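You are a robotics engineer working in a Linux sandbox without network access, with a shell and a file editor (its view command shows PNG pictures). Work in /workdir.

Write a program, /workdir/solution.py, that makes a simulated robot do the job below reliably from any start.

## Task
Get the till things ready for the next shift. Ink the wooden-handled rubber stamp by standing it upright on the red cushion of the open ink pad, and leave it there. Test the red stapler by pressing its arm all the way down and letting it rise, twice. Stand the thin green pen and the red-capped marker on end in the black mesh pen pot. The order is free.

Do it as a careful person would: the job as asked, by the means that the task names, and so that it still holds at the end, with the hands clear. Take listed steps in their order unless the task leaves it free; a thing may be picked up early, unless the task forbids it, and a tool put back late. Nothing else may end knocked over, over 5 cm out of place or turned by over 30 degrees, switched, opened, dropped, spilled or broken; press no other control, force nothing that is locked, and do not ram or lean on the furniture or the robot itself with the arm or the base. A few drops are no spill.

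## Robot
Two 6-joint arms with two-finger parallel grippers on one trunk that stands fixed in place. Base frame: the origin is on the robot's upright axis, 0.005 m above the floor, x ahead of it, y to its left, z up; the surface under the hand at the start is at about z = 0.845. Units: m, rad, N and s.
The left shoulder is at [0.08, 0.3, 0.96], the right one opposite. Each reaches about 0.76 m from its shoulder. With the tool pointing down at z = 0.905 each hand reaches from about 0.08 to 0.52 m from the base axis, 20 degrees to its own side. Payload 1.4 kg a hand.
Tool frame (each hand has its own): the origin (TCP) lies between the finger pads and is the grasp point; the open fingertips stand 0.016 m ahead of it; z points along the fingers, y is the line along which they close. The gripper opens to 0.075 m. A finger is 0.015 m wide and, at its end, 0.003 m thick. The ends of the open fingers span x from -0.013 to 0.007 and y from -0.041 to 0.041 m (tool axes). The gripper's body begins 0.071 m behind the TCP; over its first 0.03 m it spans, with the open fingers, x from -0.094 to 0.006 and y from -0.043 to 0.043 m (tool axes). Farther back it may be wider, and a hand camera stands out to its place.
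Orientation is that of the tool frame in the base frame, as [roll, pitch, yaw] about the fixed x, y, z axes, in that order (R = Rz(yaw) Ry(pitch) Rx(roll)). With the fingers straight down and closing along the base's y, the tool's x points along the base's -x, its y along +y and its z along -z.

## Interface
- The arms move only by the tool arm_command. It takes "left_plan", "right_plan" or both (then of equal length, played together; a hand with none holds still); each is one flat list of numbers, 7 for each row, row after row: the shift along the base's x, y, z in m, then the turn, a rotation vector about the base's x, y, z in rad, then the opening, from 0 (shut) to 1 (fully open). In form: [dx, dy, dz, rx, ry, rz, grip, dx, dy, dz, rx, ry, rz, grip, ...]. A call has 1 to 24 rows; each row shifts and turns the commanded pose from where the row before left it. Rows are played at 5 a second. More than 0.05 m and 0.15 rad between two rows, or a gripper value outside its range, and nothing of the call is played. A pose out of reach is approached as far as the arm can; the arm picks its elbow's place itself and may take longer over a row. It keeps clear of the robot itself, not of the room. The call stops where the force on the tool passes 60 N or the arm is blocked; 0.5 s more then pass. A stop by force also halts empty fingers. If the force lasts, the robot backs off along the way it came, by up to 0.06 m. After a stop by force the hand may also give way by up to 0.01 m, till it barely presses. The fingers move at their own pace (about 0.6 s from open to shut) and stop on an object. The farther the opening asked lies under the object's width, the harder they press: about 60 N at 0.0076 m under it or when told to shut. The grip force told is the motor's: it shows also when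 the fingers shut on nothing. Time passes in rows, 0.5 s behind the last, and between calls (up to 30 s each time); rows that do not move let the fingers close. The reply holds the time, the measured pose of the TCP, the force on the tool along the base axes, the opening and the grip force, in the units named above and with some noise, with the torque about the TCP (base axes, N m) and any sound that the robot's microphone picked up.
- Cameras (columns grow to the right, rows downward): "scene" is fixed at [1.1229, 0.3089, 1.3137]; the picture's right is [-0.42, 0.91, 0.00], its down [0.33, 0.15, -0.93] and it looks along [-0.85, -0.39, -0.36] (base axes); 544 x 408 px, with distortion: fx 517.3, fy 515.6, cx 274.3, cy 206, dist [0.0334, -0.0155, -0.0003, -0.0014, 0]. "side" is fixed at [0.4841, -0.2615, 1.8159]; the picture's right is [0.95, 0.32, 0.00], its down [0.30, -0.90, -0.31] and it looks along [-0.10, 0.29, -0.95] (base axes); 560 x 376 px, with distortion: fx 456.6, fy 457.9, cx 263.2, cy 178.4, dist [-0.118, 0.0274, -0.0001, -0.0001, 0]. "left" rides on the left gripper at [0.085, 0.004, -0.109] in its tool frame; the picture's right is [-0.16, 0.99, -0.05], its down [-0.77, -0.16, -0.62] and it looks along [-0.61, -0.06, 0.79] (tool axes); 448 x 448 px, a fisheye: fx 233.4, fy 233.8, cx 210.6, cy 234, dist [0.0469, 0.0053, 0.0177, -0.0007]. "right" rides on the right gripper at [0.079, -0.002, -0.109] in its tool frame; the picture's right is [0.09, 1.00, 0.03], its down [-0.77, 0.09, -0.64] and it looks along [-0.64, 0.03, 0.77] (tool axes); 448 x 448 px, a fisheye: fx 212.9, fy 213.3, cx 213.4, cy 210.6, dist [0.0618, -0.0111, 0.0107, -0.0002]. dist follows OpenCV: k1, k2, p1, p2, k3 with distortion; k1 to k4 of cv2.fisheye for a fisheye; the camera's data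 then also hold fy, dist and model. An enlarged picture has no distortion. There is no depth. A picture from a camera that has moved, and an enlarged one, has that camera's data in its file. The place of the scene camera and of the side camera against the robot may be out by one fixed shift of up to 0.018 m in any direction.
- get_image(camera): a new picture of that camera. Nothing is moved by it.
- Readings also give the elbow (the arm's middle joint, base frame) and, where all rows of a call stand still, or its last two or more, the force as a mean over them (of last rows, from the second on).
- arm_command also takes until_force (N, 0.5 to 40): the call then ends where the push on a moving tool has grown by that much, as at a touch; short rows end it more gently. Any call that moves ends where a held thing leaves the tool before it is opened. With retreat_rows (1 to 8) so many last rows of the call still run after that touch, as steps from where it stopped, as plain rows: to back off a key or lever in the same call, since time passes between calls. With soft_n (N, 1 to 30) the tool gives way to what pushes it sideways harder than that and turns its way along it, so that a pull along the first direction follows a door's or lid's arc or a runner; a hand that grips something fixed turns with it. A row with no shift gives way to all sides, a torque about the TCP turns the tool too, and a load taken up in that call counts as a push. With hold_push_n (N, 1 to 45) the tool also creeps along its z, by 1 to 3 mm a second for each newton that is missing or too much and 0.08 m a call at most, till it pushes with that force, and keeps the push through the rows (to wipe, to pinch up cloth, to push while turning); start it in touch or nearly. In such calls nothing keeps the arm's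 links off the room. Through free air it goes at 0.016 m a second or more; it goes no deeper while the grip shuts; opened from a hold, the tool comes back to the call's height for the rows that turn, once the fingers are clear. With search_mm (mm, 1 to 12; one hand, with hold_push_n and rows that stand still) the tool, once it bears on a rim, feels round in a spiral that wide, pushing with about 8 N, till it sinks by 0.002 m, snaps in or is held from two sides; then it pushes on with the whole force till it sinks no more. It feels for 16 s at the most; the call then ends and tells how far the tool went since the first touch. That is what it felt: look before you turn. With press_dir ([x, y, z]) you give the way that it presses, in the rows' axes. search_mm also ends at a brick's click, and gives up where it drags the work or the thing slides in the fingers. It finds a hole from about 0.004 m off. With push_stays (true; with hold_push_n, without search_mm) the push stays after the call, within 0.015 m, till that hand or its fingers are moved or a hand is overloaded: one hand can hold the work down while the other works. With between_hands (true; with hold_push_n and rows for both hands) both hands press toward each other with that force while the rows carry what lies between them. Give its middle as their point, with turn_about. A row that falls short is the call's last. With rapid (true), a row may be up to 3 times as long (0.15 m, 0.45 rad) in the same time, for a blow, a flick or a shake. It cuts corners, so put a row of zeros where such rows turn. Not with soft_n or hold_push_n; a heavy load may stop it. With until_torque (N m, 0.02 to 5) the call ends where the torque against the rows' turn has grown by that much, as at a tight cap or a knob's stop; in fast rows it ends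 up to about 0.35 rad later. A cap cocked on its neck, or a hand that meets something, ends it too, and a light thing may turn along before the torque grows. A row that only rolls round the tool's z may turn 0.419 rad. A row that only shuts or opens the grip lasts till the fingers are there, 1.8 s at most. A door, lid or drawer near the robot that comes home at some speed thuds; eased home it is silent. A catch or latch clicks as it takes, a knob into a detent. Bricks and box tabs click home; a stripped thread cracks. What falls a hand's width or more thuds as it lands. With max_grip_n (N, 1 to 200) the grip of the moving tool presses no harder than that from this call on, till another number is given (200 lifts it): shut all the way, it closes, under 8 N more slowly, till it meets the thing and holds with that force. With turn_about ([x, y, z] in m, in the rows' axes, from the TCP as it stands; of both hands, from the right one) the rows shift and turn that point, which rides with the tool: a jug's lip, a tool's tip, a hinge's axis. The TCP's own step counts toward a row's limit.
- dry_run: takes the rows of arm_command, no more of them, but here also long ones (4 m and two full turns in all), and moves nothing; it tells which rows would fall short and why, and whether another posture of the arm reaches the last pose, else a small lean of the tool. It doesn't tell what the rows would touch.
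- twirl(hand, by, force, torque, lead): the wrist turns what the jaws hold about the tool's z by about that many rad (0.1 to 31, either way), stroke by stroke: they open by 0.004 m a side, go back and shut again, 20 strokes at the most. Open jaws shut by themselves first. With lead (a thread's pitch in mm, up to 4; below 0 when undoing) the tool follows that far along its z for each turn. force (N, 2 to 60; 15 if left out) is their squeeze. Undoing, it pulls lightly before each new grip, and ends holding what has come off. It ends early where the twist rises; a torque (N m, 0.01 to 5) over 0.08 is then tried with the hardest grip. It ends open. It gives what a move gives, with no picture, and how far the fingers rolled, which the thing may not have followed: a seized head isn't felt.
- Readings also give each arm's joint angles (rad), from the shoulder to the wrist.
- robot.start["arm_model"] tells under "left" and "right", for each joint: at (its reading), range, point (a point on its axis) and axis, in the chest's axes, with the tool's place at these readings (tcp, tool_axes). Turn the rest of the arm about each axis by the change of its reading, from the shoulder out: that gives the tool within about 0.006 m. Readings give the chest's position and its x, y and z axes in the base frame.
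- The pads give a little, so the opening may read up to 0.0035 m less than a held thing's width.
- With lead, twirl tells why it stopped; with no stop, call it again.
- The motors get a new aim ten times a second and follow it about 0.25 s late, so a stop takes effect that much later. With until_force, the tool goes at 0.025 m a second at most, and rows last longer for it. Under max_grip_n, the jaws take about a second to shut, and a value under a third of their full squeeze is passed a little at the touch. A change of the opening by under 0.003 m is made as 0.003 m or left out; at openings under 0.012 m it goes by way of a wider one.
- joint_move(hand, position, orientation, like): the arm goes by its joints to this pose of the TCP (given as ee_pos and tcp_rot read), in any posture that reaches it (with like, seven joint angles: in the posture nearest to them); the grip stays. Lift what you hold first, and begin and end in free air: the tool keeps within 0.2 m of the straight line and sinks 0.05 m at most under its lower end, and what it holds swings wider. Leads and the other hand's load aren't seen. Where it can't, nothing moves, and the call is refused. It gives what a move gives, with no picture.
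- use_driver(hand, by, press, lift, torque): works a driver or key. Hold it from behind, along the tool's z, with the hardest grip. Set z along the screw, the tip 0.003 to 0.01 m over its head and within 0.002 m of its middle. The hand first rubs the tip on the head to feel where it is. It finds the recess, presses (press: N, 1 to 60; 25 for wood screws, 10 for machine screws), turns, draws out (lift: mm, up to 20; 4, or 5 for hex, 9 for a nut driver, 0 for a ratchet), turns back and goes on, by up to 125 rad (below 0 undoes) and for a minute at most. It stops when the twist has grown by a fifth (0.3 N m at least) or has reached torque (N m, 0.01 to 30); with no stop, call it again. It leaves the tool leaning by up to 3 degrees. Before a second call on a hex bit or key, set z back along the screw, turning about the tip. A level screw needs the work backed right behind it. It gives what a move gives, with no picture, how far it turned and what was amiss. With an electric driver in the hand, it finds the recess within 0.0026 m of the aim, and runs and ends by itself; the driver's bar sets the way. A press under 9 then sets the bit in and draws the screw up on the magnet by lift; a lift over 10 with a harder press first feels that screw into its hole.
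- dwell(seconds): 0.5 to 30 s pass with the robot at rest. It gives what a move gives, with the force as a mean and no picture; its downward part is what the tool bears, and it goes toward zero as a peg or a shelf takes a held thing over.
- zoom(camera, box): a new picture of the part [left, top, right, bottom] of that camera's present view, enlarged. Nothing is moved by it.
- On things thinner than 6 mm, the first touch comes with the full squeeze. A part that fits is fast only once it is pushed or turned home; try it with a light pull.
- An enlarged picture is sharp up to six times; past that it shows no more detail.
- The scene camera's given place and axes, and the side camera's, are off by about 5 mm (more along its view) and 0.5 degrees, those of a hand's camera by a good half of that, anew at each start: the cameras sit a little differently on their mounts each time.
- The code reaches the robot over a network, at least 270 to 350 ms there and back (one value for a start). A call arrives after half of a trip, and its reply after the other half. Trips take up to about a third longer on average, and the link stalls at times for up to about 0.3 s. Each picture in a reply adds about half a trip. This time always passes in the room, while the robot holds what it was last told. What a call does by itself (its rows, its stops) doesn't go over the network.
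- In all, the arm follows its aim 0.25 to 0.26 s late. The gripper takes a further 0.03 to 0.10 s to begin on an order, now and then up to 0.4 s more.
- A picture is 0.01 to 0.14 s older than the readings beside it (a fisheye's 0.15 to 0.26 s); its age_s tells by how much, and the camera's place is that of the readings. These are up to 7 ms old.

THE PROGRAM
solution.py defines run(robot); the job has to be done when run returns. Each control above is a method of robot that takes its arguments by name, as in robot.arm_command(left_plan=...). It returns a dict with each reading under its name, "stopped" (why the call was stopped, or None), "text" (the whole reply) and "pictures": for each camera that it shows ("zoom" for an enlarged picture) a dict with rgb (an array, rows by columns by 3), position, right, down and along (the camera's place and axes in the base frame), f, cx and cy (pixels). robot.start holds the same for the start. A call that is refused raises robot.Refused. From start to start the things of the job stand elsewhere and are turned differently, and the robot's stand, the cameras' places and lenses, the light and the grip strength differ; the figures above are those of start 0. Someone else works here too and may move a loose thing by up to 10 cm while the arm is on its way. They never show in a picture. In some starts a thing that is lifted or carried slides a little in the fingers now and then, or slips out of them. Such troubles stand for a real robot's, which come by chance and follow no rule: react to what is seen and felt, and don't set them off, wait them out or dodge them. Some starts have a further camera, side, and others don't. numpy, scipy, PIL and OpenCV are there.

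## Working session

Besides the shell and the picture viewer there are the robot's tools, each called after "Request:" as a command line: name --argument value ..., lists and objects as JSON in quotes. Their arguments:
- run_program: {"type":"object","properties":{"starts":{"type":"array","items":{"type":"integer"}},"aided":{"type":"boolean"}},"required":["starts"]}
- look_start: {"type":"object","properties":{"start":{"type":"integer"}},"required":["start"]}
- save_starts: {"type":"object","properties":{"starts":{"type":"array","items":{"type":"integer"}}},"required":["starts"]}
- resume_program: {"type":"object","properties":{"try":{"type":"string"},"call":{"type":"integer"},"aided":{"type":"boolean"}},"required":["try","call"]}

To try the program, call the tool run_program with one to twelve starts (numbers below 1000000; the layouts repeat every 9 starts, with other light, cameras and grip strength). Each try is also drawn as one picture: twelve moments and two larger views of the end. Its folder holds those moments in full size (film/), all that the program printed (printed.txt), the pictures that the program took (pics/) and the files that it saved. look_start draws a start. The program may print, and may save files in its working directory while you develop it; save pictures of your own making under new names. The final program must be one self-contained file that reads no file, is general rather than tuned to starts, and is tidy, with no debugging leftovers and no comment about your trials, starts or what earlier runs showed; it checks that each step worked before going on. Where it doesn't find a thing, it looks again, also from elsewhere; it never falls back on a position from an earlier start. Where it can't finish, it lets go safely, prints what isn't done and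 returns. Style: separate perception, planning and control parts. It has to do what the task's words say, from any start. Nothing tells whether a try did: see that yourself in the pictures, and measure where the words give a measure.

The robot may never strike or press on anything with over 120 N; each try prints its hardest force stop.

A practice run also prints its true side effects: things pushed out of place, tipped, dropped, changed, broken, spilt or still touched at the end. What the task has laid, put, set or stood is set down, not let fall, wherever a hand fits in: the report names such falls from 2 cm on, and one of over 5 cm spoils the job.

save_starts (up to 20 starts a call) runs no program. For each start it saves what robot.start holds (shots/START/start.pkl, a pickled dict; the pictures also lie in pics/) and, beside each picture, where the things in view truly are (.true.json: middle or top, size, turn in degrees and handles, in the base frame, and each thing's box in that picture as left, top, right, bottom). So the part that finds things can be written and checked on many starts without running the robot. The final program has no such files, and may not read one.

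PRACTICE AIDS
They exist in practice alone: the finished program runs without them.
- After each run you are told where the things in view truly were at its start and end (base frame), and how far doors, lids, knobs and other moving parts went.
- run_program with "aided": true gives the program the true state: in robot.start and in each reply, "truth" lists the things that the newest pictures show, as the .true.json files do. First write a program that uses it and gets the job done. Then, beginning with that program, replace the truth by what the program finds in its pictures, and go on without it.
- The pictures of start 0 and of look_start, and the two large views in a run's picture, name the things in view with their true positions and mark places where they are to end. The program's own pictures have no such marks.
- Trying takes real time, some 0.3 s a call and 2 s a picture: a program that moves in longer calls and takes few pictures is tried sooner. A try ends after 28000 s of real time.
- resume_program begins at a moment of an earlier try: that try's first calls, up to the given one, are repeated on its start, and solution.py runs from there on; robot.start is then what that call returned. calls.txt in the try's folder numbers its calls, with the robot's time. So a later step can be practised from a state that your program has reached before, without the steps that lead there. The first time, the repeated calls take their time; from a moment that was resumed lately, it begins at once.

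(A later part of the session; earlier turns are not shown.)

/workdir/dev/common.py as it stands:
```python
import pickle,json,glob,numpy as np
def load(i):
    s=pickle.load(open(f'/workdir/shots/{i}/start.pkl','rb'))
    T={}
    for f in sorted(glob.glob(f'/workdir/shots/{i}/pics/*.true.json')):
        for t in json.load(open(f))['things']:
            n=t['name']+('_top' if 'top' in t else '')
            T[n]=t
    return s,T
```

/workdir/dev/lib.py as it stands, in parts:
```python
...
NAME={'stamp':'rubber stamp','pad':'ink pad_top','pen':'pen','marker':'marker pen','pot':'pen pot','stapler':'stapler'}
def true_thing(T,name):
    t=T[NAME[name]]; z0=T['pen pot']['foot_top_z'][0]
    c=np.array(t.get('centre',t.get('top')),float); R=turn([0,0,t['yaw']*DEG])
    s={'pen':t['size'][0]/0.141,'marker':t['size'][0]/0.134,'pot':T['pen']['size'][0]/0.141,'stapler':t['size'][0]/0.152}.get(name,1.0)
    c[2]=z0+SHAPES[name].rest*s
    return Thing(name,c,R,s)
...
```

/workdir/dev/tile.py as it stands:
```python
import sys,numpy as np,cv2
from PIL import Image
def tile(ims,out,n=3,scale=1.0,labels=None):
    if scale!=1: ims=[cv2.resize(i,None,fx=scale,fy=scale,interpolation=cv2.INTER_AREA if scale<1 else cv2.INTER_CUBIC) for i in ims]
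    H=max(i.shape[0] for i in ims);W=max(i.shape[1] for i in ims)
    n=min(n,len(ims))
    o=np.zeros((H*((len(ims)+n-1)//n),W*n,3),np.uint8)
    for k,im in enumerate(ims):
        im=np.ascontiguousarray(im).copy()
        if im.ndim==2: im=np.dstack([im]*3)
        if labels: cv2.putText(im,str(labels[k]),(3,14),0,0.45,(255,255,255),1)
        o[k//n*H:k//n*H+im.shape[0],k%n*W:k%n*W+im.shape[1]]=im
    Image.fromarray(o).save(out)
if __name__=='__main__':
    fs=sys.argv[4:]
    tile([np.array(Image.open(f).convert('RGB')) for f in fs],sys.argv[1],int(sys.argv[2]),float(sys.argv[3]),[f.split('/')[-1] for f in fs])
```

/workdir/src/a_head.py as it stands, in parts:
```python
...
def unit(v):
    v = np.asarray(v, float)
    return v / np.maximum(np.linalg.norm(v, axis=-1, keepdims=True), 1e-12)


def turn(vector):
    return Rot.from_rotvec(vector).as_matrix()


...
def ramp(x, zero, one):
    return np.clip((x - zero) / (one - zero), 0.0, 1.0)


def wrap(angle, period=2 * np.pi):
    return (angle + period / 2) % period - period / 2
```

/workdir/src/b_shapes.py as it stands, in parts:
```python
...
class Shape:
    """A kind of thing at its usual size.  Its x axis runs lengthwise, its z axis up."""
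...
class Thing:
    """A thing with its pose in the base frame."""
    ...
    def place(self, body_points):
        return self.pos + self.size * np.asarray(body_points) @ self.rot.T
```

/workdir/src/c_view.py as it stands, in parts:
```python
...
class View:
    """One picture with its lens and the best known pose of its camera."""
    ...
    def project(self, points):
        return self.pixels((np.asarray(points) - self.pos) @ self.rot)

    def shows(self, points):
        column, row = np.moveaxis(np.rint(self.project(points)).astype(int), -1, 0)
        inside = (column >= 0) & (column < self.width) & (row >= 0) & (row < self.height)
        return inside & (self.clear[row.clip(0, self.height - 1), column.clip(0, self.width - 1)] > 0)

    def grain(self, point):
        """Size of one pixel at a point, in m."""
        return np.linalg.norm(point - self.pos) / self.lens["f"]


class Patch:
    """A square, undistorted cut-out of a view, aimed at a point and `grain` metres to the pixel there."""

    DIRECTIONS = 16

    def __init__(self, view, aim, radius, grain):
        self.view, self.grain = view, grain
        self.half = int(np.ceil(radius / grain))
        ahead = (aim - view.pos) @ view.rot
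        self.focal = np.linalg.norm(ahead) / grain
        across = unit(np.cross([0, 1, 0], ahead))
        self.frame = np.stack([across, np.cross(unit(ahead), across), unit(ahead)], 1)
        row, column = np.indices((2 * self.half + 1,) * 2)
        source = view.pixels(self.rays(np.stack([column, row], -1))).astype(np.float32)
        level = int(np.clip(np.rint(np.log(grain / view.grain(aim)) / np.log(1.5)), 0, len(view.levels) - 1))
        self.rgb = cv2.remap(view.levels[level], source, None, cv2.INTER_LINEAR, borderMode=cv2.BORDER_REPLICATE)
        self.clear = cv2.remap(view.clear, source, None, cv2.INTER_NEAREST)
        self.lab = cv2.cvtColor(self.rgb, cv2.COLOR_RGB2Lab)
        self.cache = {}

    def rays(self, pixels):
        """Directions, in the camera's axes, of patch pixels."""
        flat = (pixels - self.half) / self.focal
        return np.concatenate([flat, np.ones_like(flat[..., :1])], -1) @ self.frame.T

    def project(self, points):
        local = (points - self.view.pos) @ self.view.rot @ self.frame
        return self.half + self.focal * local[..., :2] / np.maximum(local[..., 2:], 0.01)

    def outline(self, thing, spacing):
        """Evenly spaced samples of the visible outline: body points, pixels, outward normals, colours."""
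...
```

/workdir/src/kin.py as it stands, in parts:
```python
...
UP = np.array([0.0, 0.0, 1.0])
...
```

View /workdir/dev/v/a.png

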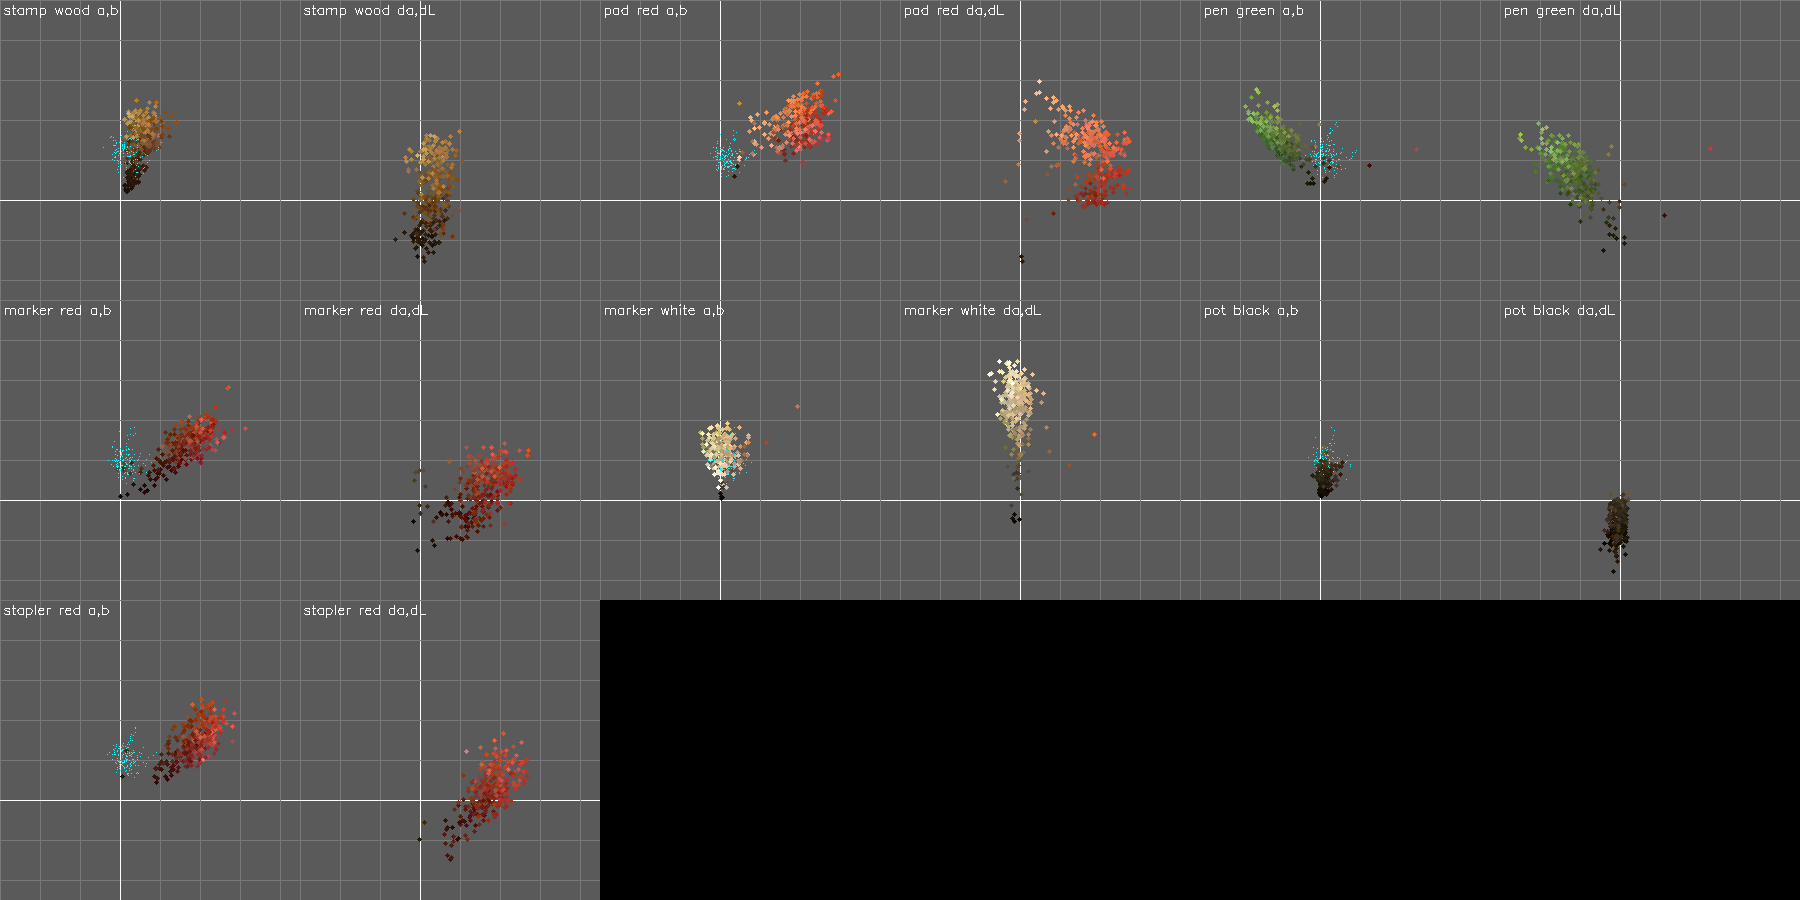

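```bash
cd /workdir; python3 - <<'E'
s=open('src/c_view.py').read()
s=s.replace('''    DIRECTIONS = 16

''','')
s=s.replace('''        self.lab = cv2.cvtColor(self.rgb, cv2.COLOR_RGB2Lab)
        self.cache = {}
''','''        self.lab = cv2.GaussianBlur(cv2.cvtColor(self.rgb, cv2.COLOR_RGB2Lab), (0, 0), 0.7)
        self.slopes = [cv2.Scharr(self.lab, -1, 1 - k, k) / 32 for k in (0, 1)]
        self.likeness = colour_likeness(self.lab, np.median(self.lab[::3, ::3].reshape(-1, 3), axis=0))
        self.maps = {}
''')
s=s.replace('''class Patch:''','''def colour_likeness(lab, ground):
    """How well each pixel fits each colour name, from 0 to 1, beside a background of colour `ground`."""
    light, a, b = np.moveaxis(lab, -1, 0)
    hue, chroma = np.arctan2(b, a) / DEG, np.hypot(a, b)
    return {
        "red": ramp(a - 0.2 * b - 0.4 * max(ground[1], 0), 1, 9),
        "green": ramp(-a - 0.1 * b + 0.5 * ground[1], 2, 9),
        "white": ramp(light - 0.6 * ground[0], 8, 26) * ramp(np.abs(a), 26, 16) * ramp(chroma - 0.5 * light, 14, 4),
        "wood": ramp(chroma - 0.15 * light, 6, 16) * ramp(hue, 32, 46) * ramp(hue, 102, 90),
        "black": ramp(chroma - 0.5 * np.hypot(*ground[1:]), 20, 10) * ramp(light - ground[0], 24, 10),
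        "plain": np.ones_like(light),
    }


def sample(image, pixels):
    """Values of an image between its pixels, for a two-dimensional array of places."""
    return cv2.remap(image, pixels.astype(np.float32), None, cv2.INTER_LINEAR)


def saturate(strength):
    return strength ** 2 / (strength ** 2 + 1.3 ** 2)


class Patch:''')
s=s.rstrip()+'''

    def hide(self, solids):
        """Marks what convex solids cover, unless they stand well behind the point aimed at."""
        for points in solids:
            local = (points - self.view.pos) @ self.view.rot @ self.frame
            if 0.01 < local[:, 2].mean() < self.focal * self.grain + 0.03:
                pixels = self.project(points).clip(-5000, 5000).astype(np.int32)
                cv2.fillConvexPoly(self.clear, cv2.convexHull(pixels), 0)

    def edge_strength(self, colour, pixels, normals, smear=(0,)):
        """How clearly a piece of that colour ends at these places, facing the way of the normals."""
        along = normals[..., ::-1] * [1, -1]
        dx, dy = (np.mean([sample(slope, pixels + k * along) for k in smear], 0) for slope in self.slopes)
        across = dx * normals[..., :1] + dy * normals[..., 1:]
        squared = (across ** 2).sum(-1)
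        facing = squared / ((dx ** 2 + dy ** 2).sum(-1) + 1e-6)
        if colour in ("red", "green"):
            step = np.maximum(across[..., 1] * (1 if colour == "green" else -1), 0)
        elif colour == "white":
            step = np.maximum(-across[..., 0], 0)
        else:
            step = np.sqrt(squared) * (1.6 if colour == "black" else 1.0)
        return step * facing ** 4, sample(self.likeness[colour], pixels - 1.7 * normals)

    def evidence_map(self, colour, direction):
        """Evidence at each pixel for an edge facing one of sixteen ways, widened by a pixel."""
        if (colour, direction) not in self.maps:
            normal = np.array([np.cos(direction * np.pi / 8), np.sin(direction * np.pi / 8)], np.float32)
            pixels = np.stack(np.indices(self.clear.shape, np.float32)[::-1], -1)
            strength, likeness = self.edge_strength(colour, pixels, normal)
            sharp = (saturate(strength) * likeness).astype(np.float32)
            wide = 0.3 * sharp + 0.7 * cv2.dilate(sharp, np.ones((3, 3)))
            self.maps[colour, direction] = np.pad(np.where(self.clear > 0, wide, 0.2), self.half)
        return self.maps[colour, direction]

    def slide(self, thing, reach):
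        """Slides the thing's outline over the patch; gives the best score and its shift in pixels."""
        _, pixels, normals, colours = self.outline(thing, max(0.004, 2.5 * self.grain))
        n = min(int(np.ceil(reach / self.grain)), self.half)
        directions = np.rint(np.arctan2(normals[:, 1], normals[:, 0]) * 8 / np.pi).astype(int) % 16
        places = np.rint(pixels).astype(int).clip(0, 2 * self.half) + self.half
        weights = np.where(colours == "plain", 0.4, 1.0)
        total = np.zeros((2 * n + 1,) * 2, np.float32)
        for (x, y), direction, colour, weight in zip(places, directions, colours, weights):
            total += weight * self.evidence_map(colour, direction)[y - n:y + n + 1, x - n:x + n + 1]
        row, column = np.unravel_index(total.argmax(), total.shape)
        return total.max() / max(weights.sum(), 1), np.array([column - n, row - n], float)

    def edges(self, thing, window):
        """Seeks the thing's edges within `window` pixels of its outline."""
        points, pixels, normals, colours = self.outline(thing, max(0.002, 1.5 * self.grain))
        steps = np.arange(-window - 0.5, window + 0.51, 0.25)
        offsets, evidence = np.zeros(len(points)), np.zeros(len(points))
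        for colour in set(colours):
            own = colours == colour
            strength, likeness = self.edge_strength(
                colour, pixels[own, None] + steps[:, None] * normals[own, None], normals[own, None], (-1.5, 0, 1.5))
            peak = np.pad((strength[:, 1:-1] >= strength[:, :-2]) & (strength[:, 1:-1] > strength[:, 2:]),
                          ((0, 0), (1, 1)))
            best = (peak * np.sqrt(strength) * likeness / (1 + (steps / window) ** 2)).argmax(1)
            offsets[own] = steps[best]
            evidence[own] = (peak * saturate(strength) * likeness)[np.arange(own.sum()), best]
        weights = np.where(colours == "plain", 0.4, 1.0)
        seen = weights * (sample(self.clear, pixels[None])[0] > 0.99)
        return Edges(points, self.planes(pixels + offsets[:, None] * normals, normals), evidence * seen,
                     support=(evidence * seen).sum() / max(seen.sum(), 1), seen=seen.sum() / max(weights.sum(), 1))

    def planes(self, pixels, normals):
        """Normals, in the camera's axes, of the planes through the lens and these bits of edge."""
        return unit(np.cross(self.rays(pixels), self.rays(pixels + normals[:, ::-1] * [1, -1])))


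@dataclass
class Edges:
    """Points of a thing, each with the plane through the lens in which it was seen."""
    points: np.ndarray
    planes: np.ndarray
    weights: np.ndarray
    support: float = 0.0    # how much of the outline in sight the picture bears out
    seen: float = 0.0       # how much of the outline is in sight

'''
open('src/c_view.py','w').write(s)
E
cat > src/d_search.py <<'E'

# ======================================================================================================
# Perception: searching the counter
# ======================================================================================================

WORK_AREA = np.array([(x, y) for x in np.arange(0.25, 0.86, 0.05) for y in np.arange(-0.5, 0.51, 0.05)])


def resting_poses(name):
    """Orientations in which a thing may rest, each with the height of its origin."""
    shape = SHAPES[name]
    yaws = np.arange(0, shape.period, 0.008 / max(np.abs(shape.points[:, 0]).max(), 0.04)) if shape.period else [0.0]
    return [(turn(yaw * UP), shape.rest) for yaw in yaws]


def worth_a_look(patch, name):
    """Whether the thing's colours show near the middle of the patch."""
    n = int((0.03 + 0.5 * SHAPES[name].radius) / patch.grain)
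    middle = (slice(max(patch.half - n, 0), patch.half + n + 1),) * 2
    return all(((patch.likeness[colour] * patch.clear)[middle] > 0.8).sum() * patch.grain ** 2 > 0.012 ** 2
               for colour, _ in SHAPES[name].parts)


def search(view, name, counter, solids, size=1.0, area=WORK_AREA, poses=None, keep=3):
    """The likeliest poses of a thing on the counter in one view, best first."""
    shape, poses, found = SHAPES[name], poses or resting_poses(name), []
    for x, y in area:
        tries = [Thing(name, np.array([x, y, counter + height * size]), rot, size) for rot, height in poses]
        aim = np.mean([thing.middle for thing in tries], 0)
        if not view.shows(aim) or view.grain(aim) > 0.0035:
            continue
        patch = Patch(view, aim, shape.radius * size + 0.035, max(view.grain(aim), 0.0018))
        if not worth_a_look(patch, name):
            continue
        patch.hide(solids)
        score, shift, thing = max(((*patch.slide(thing, 0.03), thing) for thing in tries), key=lambda m: m[0])
        ray = view.rot @ patch.rays(patch.half + shift)
        moved = view.pos + ray * (aim[2] - view.pos[2]) / min(ray[2], -1e-3) - aim
        if np.linalg.norm(moved) < 0.06:
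            found.append((score, replace(thing, pos=thing.pos + moved * FLAT)))
    best = []
    for score, thing in sorted(found, key=lambda m: -m[0]):
        if all(np.linalg.norm(thing.pos - other.pos) > 0.03 for _, other in best):
            best.append((score, thing))
    return best[:keep]

E
cat > /tmp/s.py <<'E'
import sys; sys.path[:0]=['/workdir/dev']
from lib import *
from multiprocessing import Pool
def job(a):
    i,cam=a; s,T=load(i); v=View(cam,s['pictures'][cam]); out=[]
    for n in NAME:
        t0=time.time(); th=true_thing(T,n); r=search(v,n,0.847,[])
        ok=[np.linalg.norm((t.pos-th.pos)[:2])<0.05 and (not th.shape.period or abs(wrap(t.yaw-th.yaw,th.shape.period))<0.4) for _,t in r]
        out.append((i,cam,n,max([x[0] for x,o in zip(r,ok) if o],default=0),max([x[0] for x,o in zip(r,ok) if not o],default=0),time.time()-t0))
    return out
with Pool(2) as p: R=sum(p.map(job,[(i,c) for i in range(int(sys.argv[1])) for c in ('scene','side')]),[])
for cam in ('scene','side'):
  for n in NAME:
    r=[x for x in R if x[1]==cam and x[2]==n]; t=np.array([x[3:] for x in r])
    print(cam,n,'true',np.percentile(t[:,0],[0,10,50]),'false',np.percentile(t[:,1],[50,90,100]),'time %.1f'%t[:,2].mean(),'lost',[(x[0],round(float(x[3]),2),round(float(x[4]),2)) for x in r if x[3]<x[4]])
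E
time python3 /tmp/s.py 20
```

```text
scene stamp true [0.    0.    0.883] false [0.554 0.871 0.912] time 4.0 lost [(1, 0.0, 0.91), (10, 0.0, 0.87), (13, 0.0, 0.88)]
scene pad true [0.    0.956 0.964] false [0.601 0.786 0.808] time 1.8 lost [(15, 0.0, 0.81)]
scene pen true [0.    0.    0.899] false [0.828 0.879 0.919] time 2.1 lost [(1, 0.0, 0.82), (10, 0.0, 0.92), (13, 0.0, 0.92), (15, 0.83, 0.83)]
scene marker true [0.    0.    0.923] false [0.608 0.908 0.938] time 4.0 lost [(1, 0.0, 0.94), (10, 0.0, 0.91), (13, 0.0, 0.82), (16, 0.41, 0.92)]
scene pot true [0.    0.    0.911] false [0.617 0.788 0.909] time 3.0 lost [(1, 0.0, 0.89), (10, 0.0, 0.91), (13, 0.0, 0.78)]
scene stapler true [0.   0.   0.97] false [0.802 0.978 0.988] time 5.0 lost [(1, 0.0, 0.98), (10, 0.0, 0.96), (13, 0.0, 0.98), (16, 0.0, 0.99)]
side stamp true [0.892 0.912 0.945] false [0.768 0.809 0.826] time 3.5 lost []
side pad true [0.956 0.964 0.978] false [0.414 0.427 0.434] time 1.1 lost []
side pen true [0.753 0.786 0.855] false [0.746 0.795 0.828] time 0.9 lost [(8, 0.79, 0.83)]
side marker true [0.    0.841 0.934] false [0.635 0.662 0.678] time 2.3 lost [(13, 0.0, 0.41)]
side pot true [0.695 0.79  0.825] false [0.604 0.665 0.718] time 2.7 lost []
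side stapler true [0.    0.556 0.966] false [0.64  0.973 0.982] time 3.2 lost [(10, 0.0, 0.97), (12, 0.0, 0.98), (15, 0.62, 0.97)]
real	5m39.327s
user	11m5.483s
sys	0m0.959s
```

```bash
cd /workdir; cat > src/e_belief.py <<'E'

# ======================================================================================================
# Perception: one joint estimate of the counter, the things and the errors of cameras and arms
# ======================================================================================================

def spread(shift, height, tilt, yaw):
    """Standard deviations of a pose, from mm and degrees."""
    return np.array([shift / 1000, shift / 1000, height / 1000, tilt * DEG, tilt * DEG, yaw * DEG])


FIXED_CAMERA_ERROR = spread(9, 9, 0.5, 0.5)
HAND_CAMERA_ERROR = spread(2.5, 2.5, 0.3, 0.3)
ARM_ERROR = spread(5, 5, 3, 3)


class Belief:
    """A Kalman filter over poses.  A thing rests on the counter or rides in a hand."""

    def __init__(self, cameras, counter):
        self.blocks, self.anchors, self.readings = {}, {}, {}
        errors = {"counter": [0.012]}
        errors.update({name: [*spread(1, 1, 1, 1), shape.size_spread] for name, shape in SHAPES.items()})
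        errors.update({side + " arm": ARM_ERROR for side in SIDES})
        errors.update({camera: HAND_CAMERA_ERROR if camera in SIDES else FIXED_CAMERA_ERROR for camera in cameras})
        for name, error in errors.items():
            self.blocks[name] = np.arange(len(error)) + sum(map(len, self.blocks.values()))
        self.cov = np.diag(np.concatenate(list(errors.values())) ** 2)
        self.mean = np.zeros(len(self.cov))
        self.mean[0] = counter

    def copy(self):
        twin = object.__new__(Belief)
        twin.adopt(self)
        return twin

    def adopt(self, other):
        vars(self).update({name: value.copy() for name, value in vars(other).items()})

    @property
    def counter(self):
        return self.mean[0]

    def corrected(self, block, pos, rot):
        error = self.mean[self.blocks[block]]
        return pos + error[:3], turn(error[3:6]) @ rot

    def hand(self, side):
        return self.corrected(side + " arm", *self.readings[side])

    def camera(self, view):
        if view.camera not in SIDES:
            return self.corrected(view.camera, *view.told)
        read_pos, read_rot = self.readings[view.camera]
        pos, rot = self.corrected(view.camera, (view.told[0] - read_pos) @ read_rot, read_rot.T @ view.told[1])
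        hand_pos, hand_rot = self.hand(view.camera)
        return hand_pos + hand_rot @ pos, hand_rot @ rot

    def thing(self, name):
        pos, rot, holder = self.anchors[name]
        size = np.exp(self.mean[self.blocks[name][6]])
        if holder is None:
            return Thing(name, *self.corrected(name, pos * [1, 1, size] + self.counter * UP, rot), size)
        pos, rot = self.corrected(name, pos, rot)
        hand_pos, hand_rot = self.hand(holder)
        return Thing(name, hand_pos + hand_rot @ pos, hand_rot @ rot, size)

    def size(self, name):
        return np.exp(self.mean[self.blocks[name][6]])

    def put(self, thing, error, holder=None):
        """Starts a thing's pose afresh; what is known of its size stays."""
        if holder is None:
            pos, rot = (thing.pos - self.counter * UP) / [1, 1, self.size(thing.name)], thing.rot
        else:
            hand_pos, hand_rot = self.hand(holder)
            pos, rot = (thing.pos - hand_pos) @ hand_rot, hand_rot.T @ thing.rot
        self.anchors[thing.name] = (pos, rot, holder)
        block = self.blocks[thing.name][:6]
        self.mean[block], self.cov[block], self.cov[:, block] = 0, 0, 0
        self.loosen(thing.name, error)

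    def loosen(self, block, error):
        index = self.blocks[block][:6]
        self.cov[index, index] += np.square(error) + 1e-12

    def fade(self, block, share, error):
        """Keeps only a share of an error that is known to wander within the given spread."""
        index = self.blocks[block]
        self.mean[index] *= share
        self.cov[index] *= share
        self.cov[:, index] *= share
        self.loosen(block, error * np.sqrt(1 - share ** 2))

    def in_camera(self, view, name, points):
        pos, rot = self.camera(view)
        return (self.thing(name).place(points) - pos) @ rot

    def slopes(self, view, name, points):
        """Points of a thing in the camera's axes, and how they move with each unknown."""
        base = self.in_camera(view, name, points)
        arms = [side + " arm" for side in SIDES if side in (view.camera, self.anchors[name][2])]
        slopes = np.zeros((*base.shape, len(self.mean)))
        for k in np.concatenate([self.blocks[block] for block in ["counter", name, view.camera, *arms]]):
            self.mean[k] += 1e-5
            slopes[..., k] = (self.in_camera(view, name, points) - base) / 1e-5
            self.mean[k] -= 1e-5
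        return base, slopes

    def doubt(self, view, name):
        """Standard deviation, in m, of where the thing will show across the line of sight."""
        base, slopes = self.slopes(view, name, SHAPES[name].middle)
        across = (np.eye(3) - np.outer(unit(base), unit(base))) @ slopes
        return np.sqrt(np.linalg.eigvalsh(across @ self.cov @ across.T)[-1])

    def absorb(self, prior, view, name, edges, noise):
        """One step of an iterated, outlier-proof update of `prior` by edges good to `noise` metres."""
        base, slopes = self.slopes(view, name, edges.points)
        miss, slope = (base * edges.planes).sum(1), np.einsum("nk,nks->ns", edges.planes, slopes)
        # Neighbouring samples err alike, so the whole outline counts as about twelve.
        weights = edges.weights * 12 / max(len(miss), 12) / noise ** 2 / (1 + (miss / (1.5 * noise)) ** 2)
        information = slope.T @ (slope * weights[:, None])
        cov = np.linalg.solve(np.eye(len(self.mean)) + prior.cov @ information, prior.cov)
        self.mean = prior.mean + cov @ slope.T @ (weights * (slope @ (self.mean - prior.mean) - miss))
        self.cov = (cov + cov.T) / 2
        view.pos, view.rot = self.camera(view)

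    def surprise(self, prior):
        """How many standard deviations this estimate lies from an earlier one."""
        step = self.mean - prior.mean
        return np.sqrt(max(step @ np.linalg.solve(prior.cov, step), 0))


def variants(belief, name):
    """The thing in the turns and sizes that it may well have."""
    thing, block = belief.thing(name), belief.blocks[name]
    holder = belief.anchors[name][2]
    axes = np.eye(3) if holder is None else belief.hand(holder)[1]
    step = 0.005 / thing.shape.radius
    counts = np.minimum(np.rint(2 * np.sqrt(np.diag(belief.cov)[block[3:6]]) / step), 6)
    turns = itertools.product(*(np.arange(-n, n + 1) * step for n in counts))
    rots = [turn(axes @ vector) @ thing.rot for vector in turns]
    return [replace(thing, pos=thing.middle - thing.size * rot @ thing.shape.middle, rot=rot) for rot in rots]


def fit(prior, view, name, solids):
    """Fits a thing to a view near where it is expected.  Gives the new belief and the edges, or None."""
    belief = prior.copy()
    view.pos, view.rot = belief.camera(view)
    thing = belief.thing(name)
    if view.shows(thing.place(thing.shape.points)).mean() < 0.25:
        return None
    radius, reach = thing.shape.radius * thing.size, np.clip(3 * belief.doubt(view, name), 0.006, 0.06)
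    grain = max(view.grain(thing.middle), 0.0013)
    coarse = Patch(view, thing.middle, 1.25 * radius + reach, grain)
    coarse.hide(solids)
    _, shift, match = max(((*coarse.slide(t, reach), t) for t in variants(belief, name)), key=lambda m: m[0])
    points, pixels, normals, _ = coarse.outline(match, 0.004)
    matched = Edges(points, coarse.planes(pixels + shift, normals), np.ones(len(points)))
    for noise in (8 * grain, 3 * grain, 1.5 * grain):
        belief.absorb(prior, view, name, replace(matched, weights=matched.weights * (noise / grain) ** 2), noise)
    for window in (4, 3, 3):
        belief.absorb(prior, view, name, coarse.edges(belief.thing(name), window), grain)
    thing = belief.thing(name)
    fine = Patch(view, thing.middle, 1.25 * radius + 0.008, max(view.grain(thing.middle), 0.0006))
    fine.hide(solids)
    for window in (4, 3, 2):
        belief.absorb(prior, view, name, fine.edges(belief.thing(name), window), 0.0003 + 0.5 * fine.grain)
    edges = fine.edges(belief.thing(name), max(1.0, 0.001 / fine.grain))
    view.pos, view.rot = prior.camera(view)
    return belief, edges

E
cat > /tmp/h.py <<'E'
import sys; sys.path[:0]=['/workdir/dev']
from lib import *
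import lib
lib.HAND_CAMERA_ERROR=spread(0.01,0.01,0.01,0.01); lib.ARM_ERROR=spread(8,8,3,3)
np.set_printoptions(precision=1)
ims=[];labs=[]
for st in map(int,sys.argv[1:]):
    S,log=pickle.load(open(f'runs/005_start{st}/log.pkl','rb'))
    for l in log[8:]:
        T=l['T']; B=Belief(['scene','side',*SIDES],T['pen pot']['foot_top_z'][0]); B.cov[0,0]=1e-7
        for s in SIDES: B.readings[s]=l['arms'][s][:2]
        for n in NAME:
            th=true_thing(T,n); k=B.blocks[n][6]; B.mean[k]=np.log(th.size); B.cov[k,k]=0.008**2; B.put(th,spread(.5,.3,.2,.5))
        v=View(l['cam'],l['pic']); txt=''
        for n in ['pad','stapler','marker','stamp','pen','pot']:
            r=fit(B,v,n,[])
            if r and r[1].seen>0.5:
                txt+=f' {n}:{r[1].support:.2f}/{r[0].surprise(B):.0f}'
                if r[1].support>0.45 and r[0].surprise(B)<7: B=r[0]
                else: txt+='X'
        i=B.blocks[l['cam']+' arm']; e=B.mean[i]; sd=np.sqrt(np.diag(B.cov)[i]); R=l['arms'][l['cam']][1]
        if np.linalg.norm(sd[3:])<0.025: print(st,l['cam'][0],'%-8s'%l['tag'],'dp',e[:3]*1000,'tool',R.T@e[:3]*1000,'dr',e[3:]/DEG,'tool',R.T@e[3:]/DEG,'sd %.1f %.1f'%(np.linalg.norm(sd[:3])*1000,np.linalg.norm(sd[3:])/DEG),txt if st==3 else '')
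E
time python3 /tmp/h.py 3 4 7
```

```text
3 l survey3  dp [-2.9 -2.   7.5] tool [-1.2 -5.  -6.4] dr [-1.6 -0.1  2.8] tool [-0.2 -1.3 -2.9] sd 2.1 0.5  pad:0.94/1 stapler:0.80/1 marker:0.92/2 stamp:0.91/1 pen:0.72/2 pot:0.86/2
3 l survey4  dp [-13.6  -2.7   3.5] tool [ -1.6 -10.2  -9.9] dr [-2.  -1.2  3.8] tool [-2.7 -0.4 -3.6] sd 2.1 0.5  stapler:0.98/1 marker:0.93/2 stamp:0.93/2 pen:0.85/0 pot:0.86/0
3 l stamp    dp [-4.3 -3.9  6.3] tool [-3.2 -5.  -6.3] dr [-2.3  0.2  2.7] tool [-0.7 -0.5 -3.5] sd 3.0 0.9  stamp:0.84/1 pot:0.83/1
3 l pad      dp [-3.7 -4.6  7.1] tool [-3.9 -5.  -6.7] dr [-2.  -0.3  2.5] tool [-0.8 -0.5 -3. ] sd 2.1 0.9  pad:0.91/2 stamp:0.69/1
3 l stapler  dp [-4.2 -4.6  1.2] tool [ 0.9 -6.1 -1.3] dr [ 0.2 -2.6  3.6] tool [-2.2 -2.1 -3.2] sd 2.2 0.5  pad:0.91/1 stapler:0.74/3 marker:0.13/1X stamp:0.23/1X pen:0.73/2 pot:0.73/2
3 l back     dp [-6.1 -2.5  6.2] tool [ 1.2 -4.5 -7.7] dr [-0.9 -1.3  2.9] tool [-1.1 -1.5 -2.7] sd 2.3 0.4  pad:0.94/1 stapler:0.94/3 marker:0.54/0 stamp:0.84/3 pen:0.65/2 pot:0.46/2
3 r survey   dp [  3.2  -5.3 -13.1] tool [11.2 -6.1  6.8] dr [-2.3  3.2 -0.3] tool [ 0.6  3.9 -0.6] sd 7.8 1.2  pad:0.88/2 stamp:0.81/2
3 r survey3  dp [  0.3 -10.2 -17.1] tool [  6.2 -16.8   8.9] dr [-1.8  1.3  1.2] tool [ 1.1  1.7 -1.5] sd 1.9 0.5  pad:0.49/2 stapler:0.84/3 marker:0.93/2 stamp:0.78/2 pen:0.65/1 pot:0.75/2
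3 r survey4  dp [  0.1  -5.7 -16.3] tool [13.5  4.4  9.9] dr [-3.5  1.6  0.9] tool [-1.2  3.  -2.2] sd 2.1 0.5  pad:0.32/2X stapler:0.72/3 marker:0.94/3 stamp:0.53/2 pen:0.84/0 pot:0.86/1
3 r marker   dp [ -3.7  -6.9 -12.3] tool [ 8.4 -5.3 10.7] dr [ 2.8 -2.  -0.4] tool [-1.8 -2.8  0.9] sd 2.7 0.9  pad:0.66/3 stapler:0.30/2X marker:0.89/1 stamp:0.03/0X pen:0.14/0X pot:0.24/2X
3 r pen2     dp [-4.  -7.4 -9.6] tool [9.7 3.8 7.4] dr [-2.7  2.4  1.5] tool [-1.9  2.9 -1.8] sd 1.5 0.7  pad:0.43/2X stapler:0.45/2 marker:0.93/1 stamp:0.44/2X pen:0.74/1 pot:0.92/1
3 r back     dp [ 0.3 -3.  -9.5] tool [ 5.4 -2.8  7.9] dr [-3.1  2.5  1.4] tool [ 1.   3.5 -2.3] sd 3.1 0.7  pad:0.34/2X stapler:0.82/2 marker:0.94/2 stamp:0.35/2X pen:0.85/1 pot:0.71/0
3 r survey   dp [  3.   -6.5 -12.4] tool [11.  -7.2  5.8] dr [-2.2  3.4 -0.5] tool [ 0.8  4.  -0.3] sd 8.1 1.3  pad:0.77/2 stamp:0.80/2
4 l survey   dp [-1.8  8.3  0.7] tool [ 1.7  6.8 -4.7] dr [-1.2  0.3 -0. ] tool [ 0.6 -0.3 -1.1] sd 6.5 1.0 
4 l survey2  dp [-0.1  6.8  0.4] tool [ 2.1  5.7 -3.1] dr [-1.1 -0.1 -0.4] tool [ 0.5 -0.7 -0.8] sd 5.6 1.0 
4 l survey3  dp [-3.2  4.5 -1.5] tool [ 2.1  4.8 -2.4] dr [-1.2  0.5 -0.3] tool [ 0.9  0.6 -0.7] sd 2.3 0.6 
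4 l survey4  dp [-2.4  4.8 -0.6] tool [ 4.7  0.1 -2.7] dr [-1.3 -0.9  0.4] tool [-0.7 -1.3 -0.8] sd 2.1 0.4 
4 l stamp    dp [ 0.9  8.  -1.6] tool [ 3.8  6.8 -2.4] dr [-0.7  0.3  0.3] tool [ 0.2 -0.2 -0.9] sd 2.8 0.9 
4 l pad      dp [ 0.4  3.7 -2.6] tool [2.9 3.5 0.4] dr [-1.  -0.5 -0.4] tool [ 0.8 -0.9 -0.3] sd 1.7 0.4 
4 l stapler  dp [ 0.4  5.  -2.2] tool [3.5 4.  1.2] dr [-0.8 -0.   0.9] tool [ 0.3 -0.6 -1.1] sd 1.5 0.4 
4 l back     dp [-1.1  3.9 -3.6] tool [3.9 3.2 1.9] dr [-1.4 -0.8  0.1] tool [ 0.9 -1.3 -0.6] sd 2.7 0.4 
4 l survey   dp [-2.   8.3  0.7] tool [ 1.7  6.8 -4.9] dr [-1.2  0.2  0.1] tool [ 0.5 -0.3 -1.1] sd 6.5 1.0 
4 r survey3  dp [-4.6  1.7  3.5] tool [ 2.3  3.  -4.7] dr [-0.6 -2.6  1.3] tool [-1.  -1.8 -2.2] sd 2.5 0.7 
4 r survey4  dp [-9.   2.3  2.5] tool [-1.6  6.9 -6.5] dr [-0.4 -3.7  0.2] tool [ 3.  -1.5 -1.6] sd 3.1 0.8 
4 r marker   dp [ 2.7 -4.6  2.2] tool [-3.  -4.6 -1.9] dr [ 2.4 -0.7  2.1] tool [-2.6 -0.7 -1.8] sd 2.3 0.7 
4 r pen      dp [-1.3 -2.6  0.1] tool [-2.1 -1.9 -0.5] dr [-0.7 -2.2  1.6] tool [-2.  -1.  -1.8] sd 1.9 0.9 
4 r pen2     dp [-2.1 -0.  -1.7] tool [1.1 2.  1.3] dr [ 0.2 -3.3  1.7] tool [ 2.7 -1.9 -1.8] sd 1.4 0.5 
4 r back     dp [-3.8  1.7  0.5] tool [ 2.3  3.  -1.8] dr [-0.7 -3.   1.1] tool [ 1.  -2.6 -1.8] sd 2.1 0.5 
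7 l survey   dp [-5.8  2.9  2.1] tool [ 1.2  0.2 -6.7] dr [ 1.1 -0.6 -0.9] tool [ 0.2 -0.1  1.5] sd 5.2 0.8 
7 l survey3  dp [-5.4 -0.4  3.7] tool [ 2.3 -1.9 -5.9] dr [ 1.2 -0.5 -1.4] tool [-0.1  0.2  1.9] sd 1.8 0.4 
7 l survey4  dp [-8.4 -2.6  2.5] tool [-1.9 -6.6 -6. ] dr [ 1.2 -1.  -0.5] tool [-0.7  0.2  1.4] sd 2.1 0.4 
7 l stamp    dp [-6.4 -0.4  1.8] tool [ 2.  -3.  -5.6] dr [ 1.3 -0.8 -1.2] tool [ 0.  -0.2  1.9] sd 2.6 0.7 
7 l pad      dp [-3.5 -1.2  2. ] tool [ 0.2 -1.9 -3.8] dr [ 1.2 -0.8 -1.5] tool [ 0.5 -0.5  1.9] sd 1.5 0.4 
7 l stapler  dp [-3.4 -2.   2.2] tool [ 0.8 -3.5 -2.6] dr [ 0.7 -0.7 -1. ] tool [-0.6 -0.2  1.3] sd 1.8 0.4 
7 l back     dp [-4.8 -0.9  2.8] tool [ 2.3 -2.6 -4.5] dr [ 0.5 -0.8 -1.8] tool [ 0.2 -0.5  2. ] sd 2.5 0.4 
7 l survey   dp [-5.4  2.8  1.7] tool [ 1.3  0.5 -6.2] dr [ 1.1 -0.6 -0.9] tool [ 0.3 -0.1  1.5] sd 5.3 0.8 
7 r survey   dp [2.9 3.4 2.9] tool [-4.5  1.9  2.1] dr [-0.7 -0.5  0.8] tool [-0.3 -0.2 -1.1] sd 7.1 1.2 
7 r survey3  dp [-12.5  -0.6   3.1] tool [  8.    0.5 -10.1] dr [ 0.  -2.9  1.4] tool [-1.6 -2.  -1.9] sd 1.6 0.4 
7 r survey4  dp [-8.2 -0.1  3.9] tool [-0.6  4.6 -7.8] dr [-0.3 -2.6  0.4] tool [ 1.9 -1.1 -1.4] sd 2.5 0.6 
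7 r marker   dp [-7.2  3.3  1. ] tool [ 5.8  5.  -2.2] dr [-1.  -3.3  1.3] tool [ 1.5 -2.9 -1.7] sd 1.8 0.8 
7 r pen      dp [-5.1  5.4  2.7] tool [ 7.  -2.1 -3. ] dr [-0.7 -2.4  1.2] tool [-1.9 -1.4 -1.4] sd 2.6 0.9 
7 r pen2     dp [-4.4 -0.   5.1] tool [ 0.3  3.  -6. ] dr [-0.  -2.3  0.8] tool [ 2.  -0.8 -1.1] sd 1.6 0.6 
7 r back     dp [-9.4  1.7 -1.3] tool [ 7.7  5.1 -2.9] dr [-0.6 -3.5  1.5] tool [ 0.9 -3.  -2.2] sd 2.0 0.4 
7 r survey   dp [3.7 3.9 3.3] tool [-5.2  2.   2.8] dr [-0.8 -0.4  0.8] tool [-0.3 -0.  -1.1] sd 7.3 1.2 
real	0m12.859s
user	0m12.398s
sys	0m0.249s
```

```bash
cd /workdir; cat > /tmp/f.py <<'E'
import sys; sys.path[:0]=['/workdir/dev']
from lib import *
import lib
from scipy.optimize import minimize
def mk(p):
    parts=[]
    for s in (1,-1):
        h=37.5
        pts=[(p[0],h,16),(p[0],h+p[1],16),(6.5,h,p[8]),(6.5,h+p[2],p[8]),(6.5,h,-35),(6.5,h+p[3],-35),(p[4],h,-35),(p[4],h+p[5],-35),(p[6],h,p[7])]
        parts.append(('black',np.array(pts)*[1,s,1]/1000))
    return Shape(tuple(parts),(),0,0.001)
p=np.array([3,2.5,4,15,-52,8,-4,13,12.])
lib.SHAPES['fingers']=mk(p)
ims=[]
for st in [3,4,7,12]:
    S,log=pickle.load(open(f'runs/005_start{st}/log.pkl','rb'))
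    for l in log:
        if l['tag'] in('stapler','pen2'):
            v=View(l['cam'],l['pic']); th=Thing('fingers',*l['arms'][l['cam']][:2])
            pa=Patch(v,th.pos+th.rot@[0,0,-0.015],0.085,0.00036); im=np.ascontiguousarray((pa.rgb**0.5*255).astype(np.uint8))
            for q in pa.outline(th,0.004)[1]: cv2.circle(im,tuple(np.rint(q).astype(int).tolist()),1,(0,255,255),-1)
            ims.append(im[100:400])
tile(ims,'dev/v/a.png',4)
E
python3 /tmp/f.py
```

```text
Traceback (most recent call last):
  File "/tmp/f.py", line 19, in <module>
    v=View(l['cam'],l['pic']); th=Thing('fingers',*l['arms'][l['cam']][:2])
                                                   ~~~~~~~~~^^^^^^^^^^
KeyError: 'scene'
```

View /workdir/dev/v/a.png

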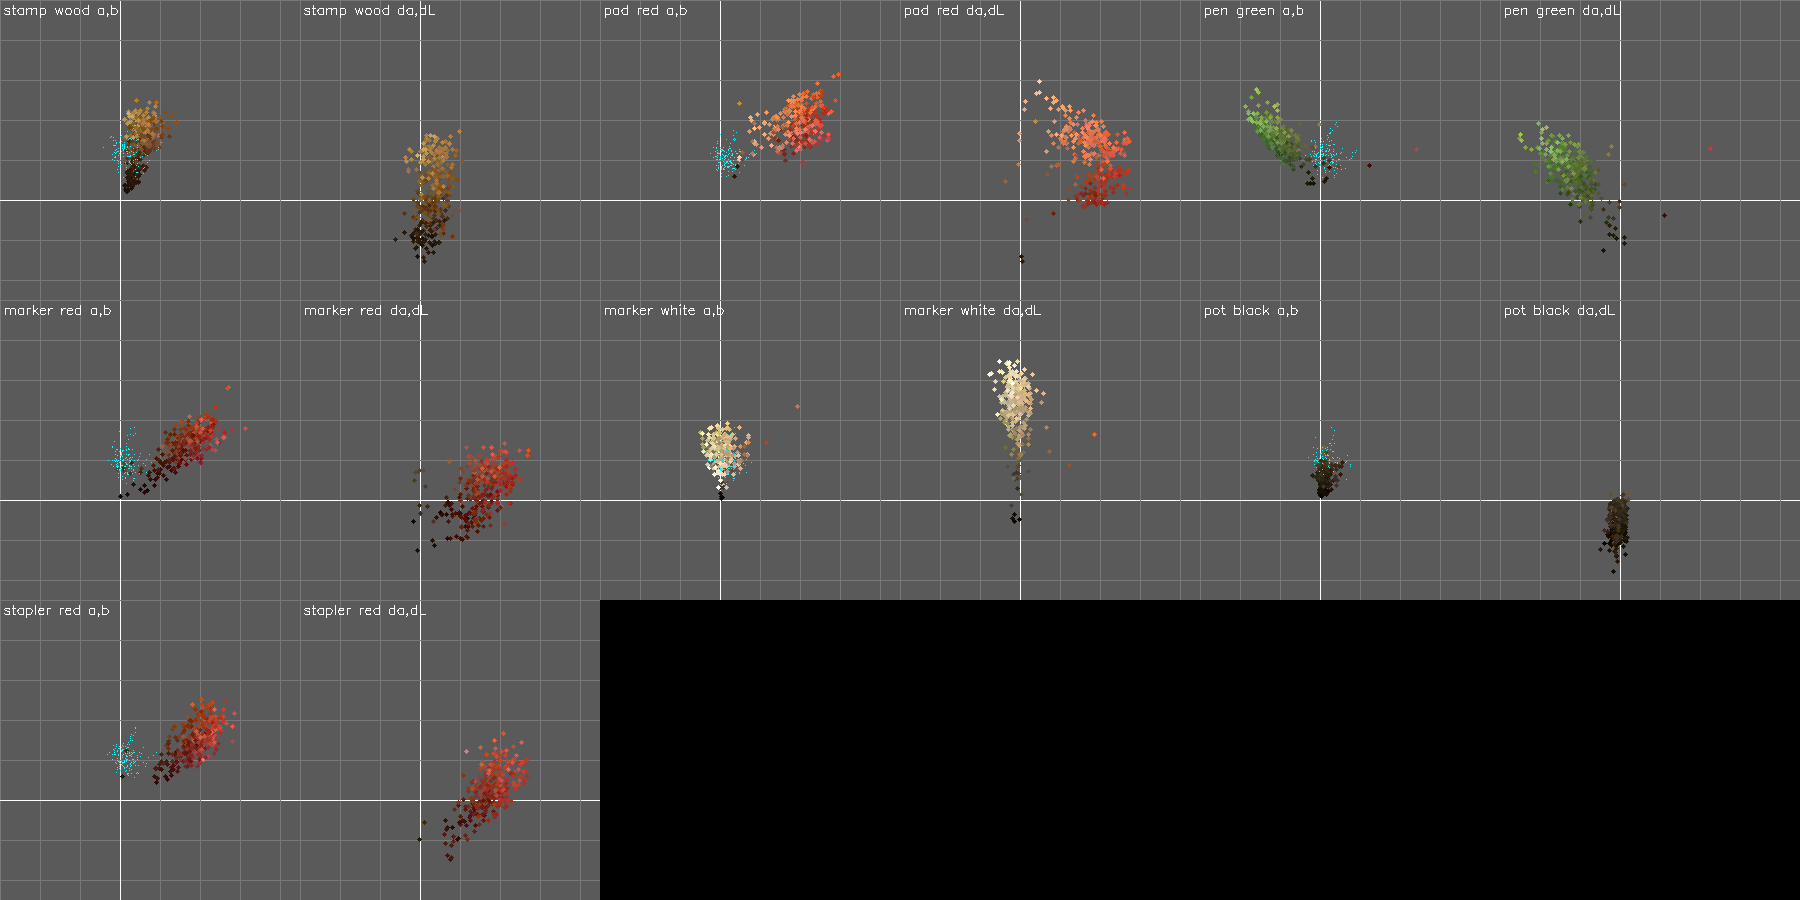

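```bash
cd /workdir; sed -i 's/for l in log:/for l in log[8:]:/' /tmp/f.py; rm dev/v/a.png; python3 /tmp/f.py
```

```text
(no output)
```

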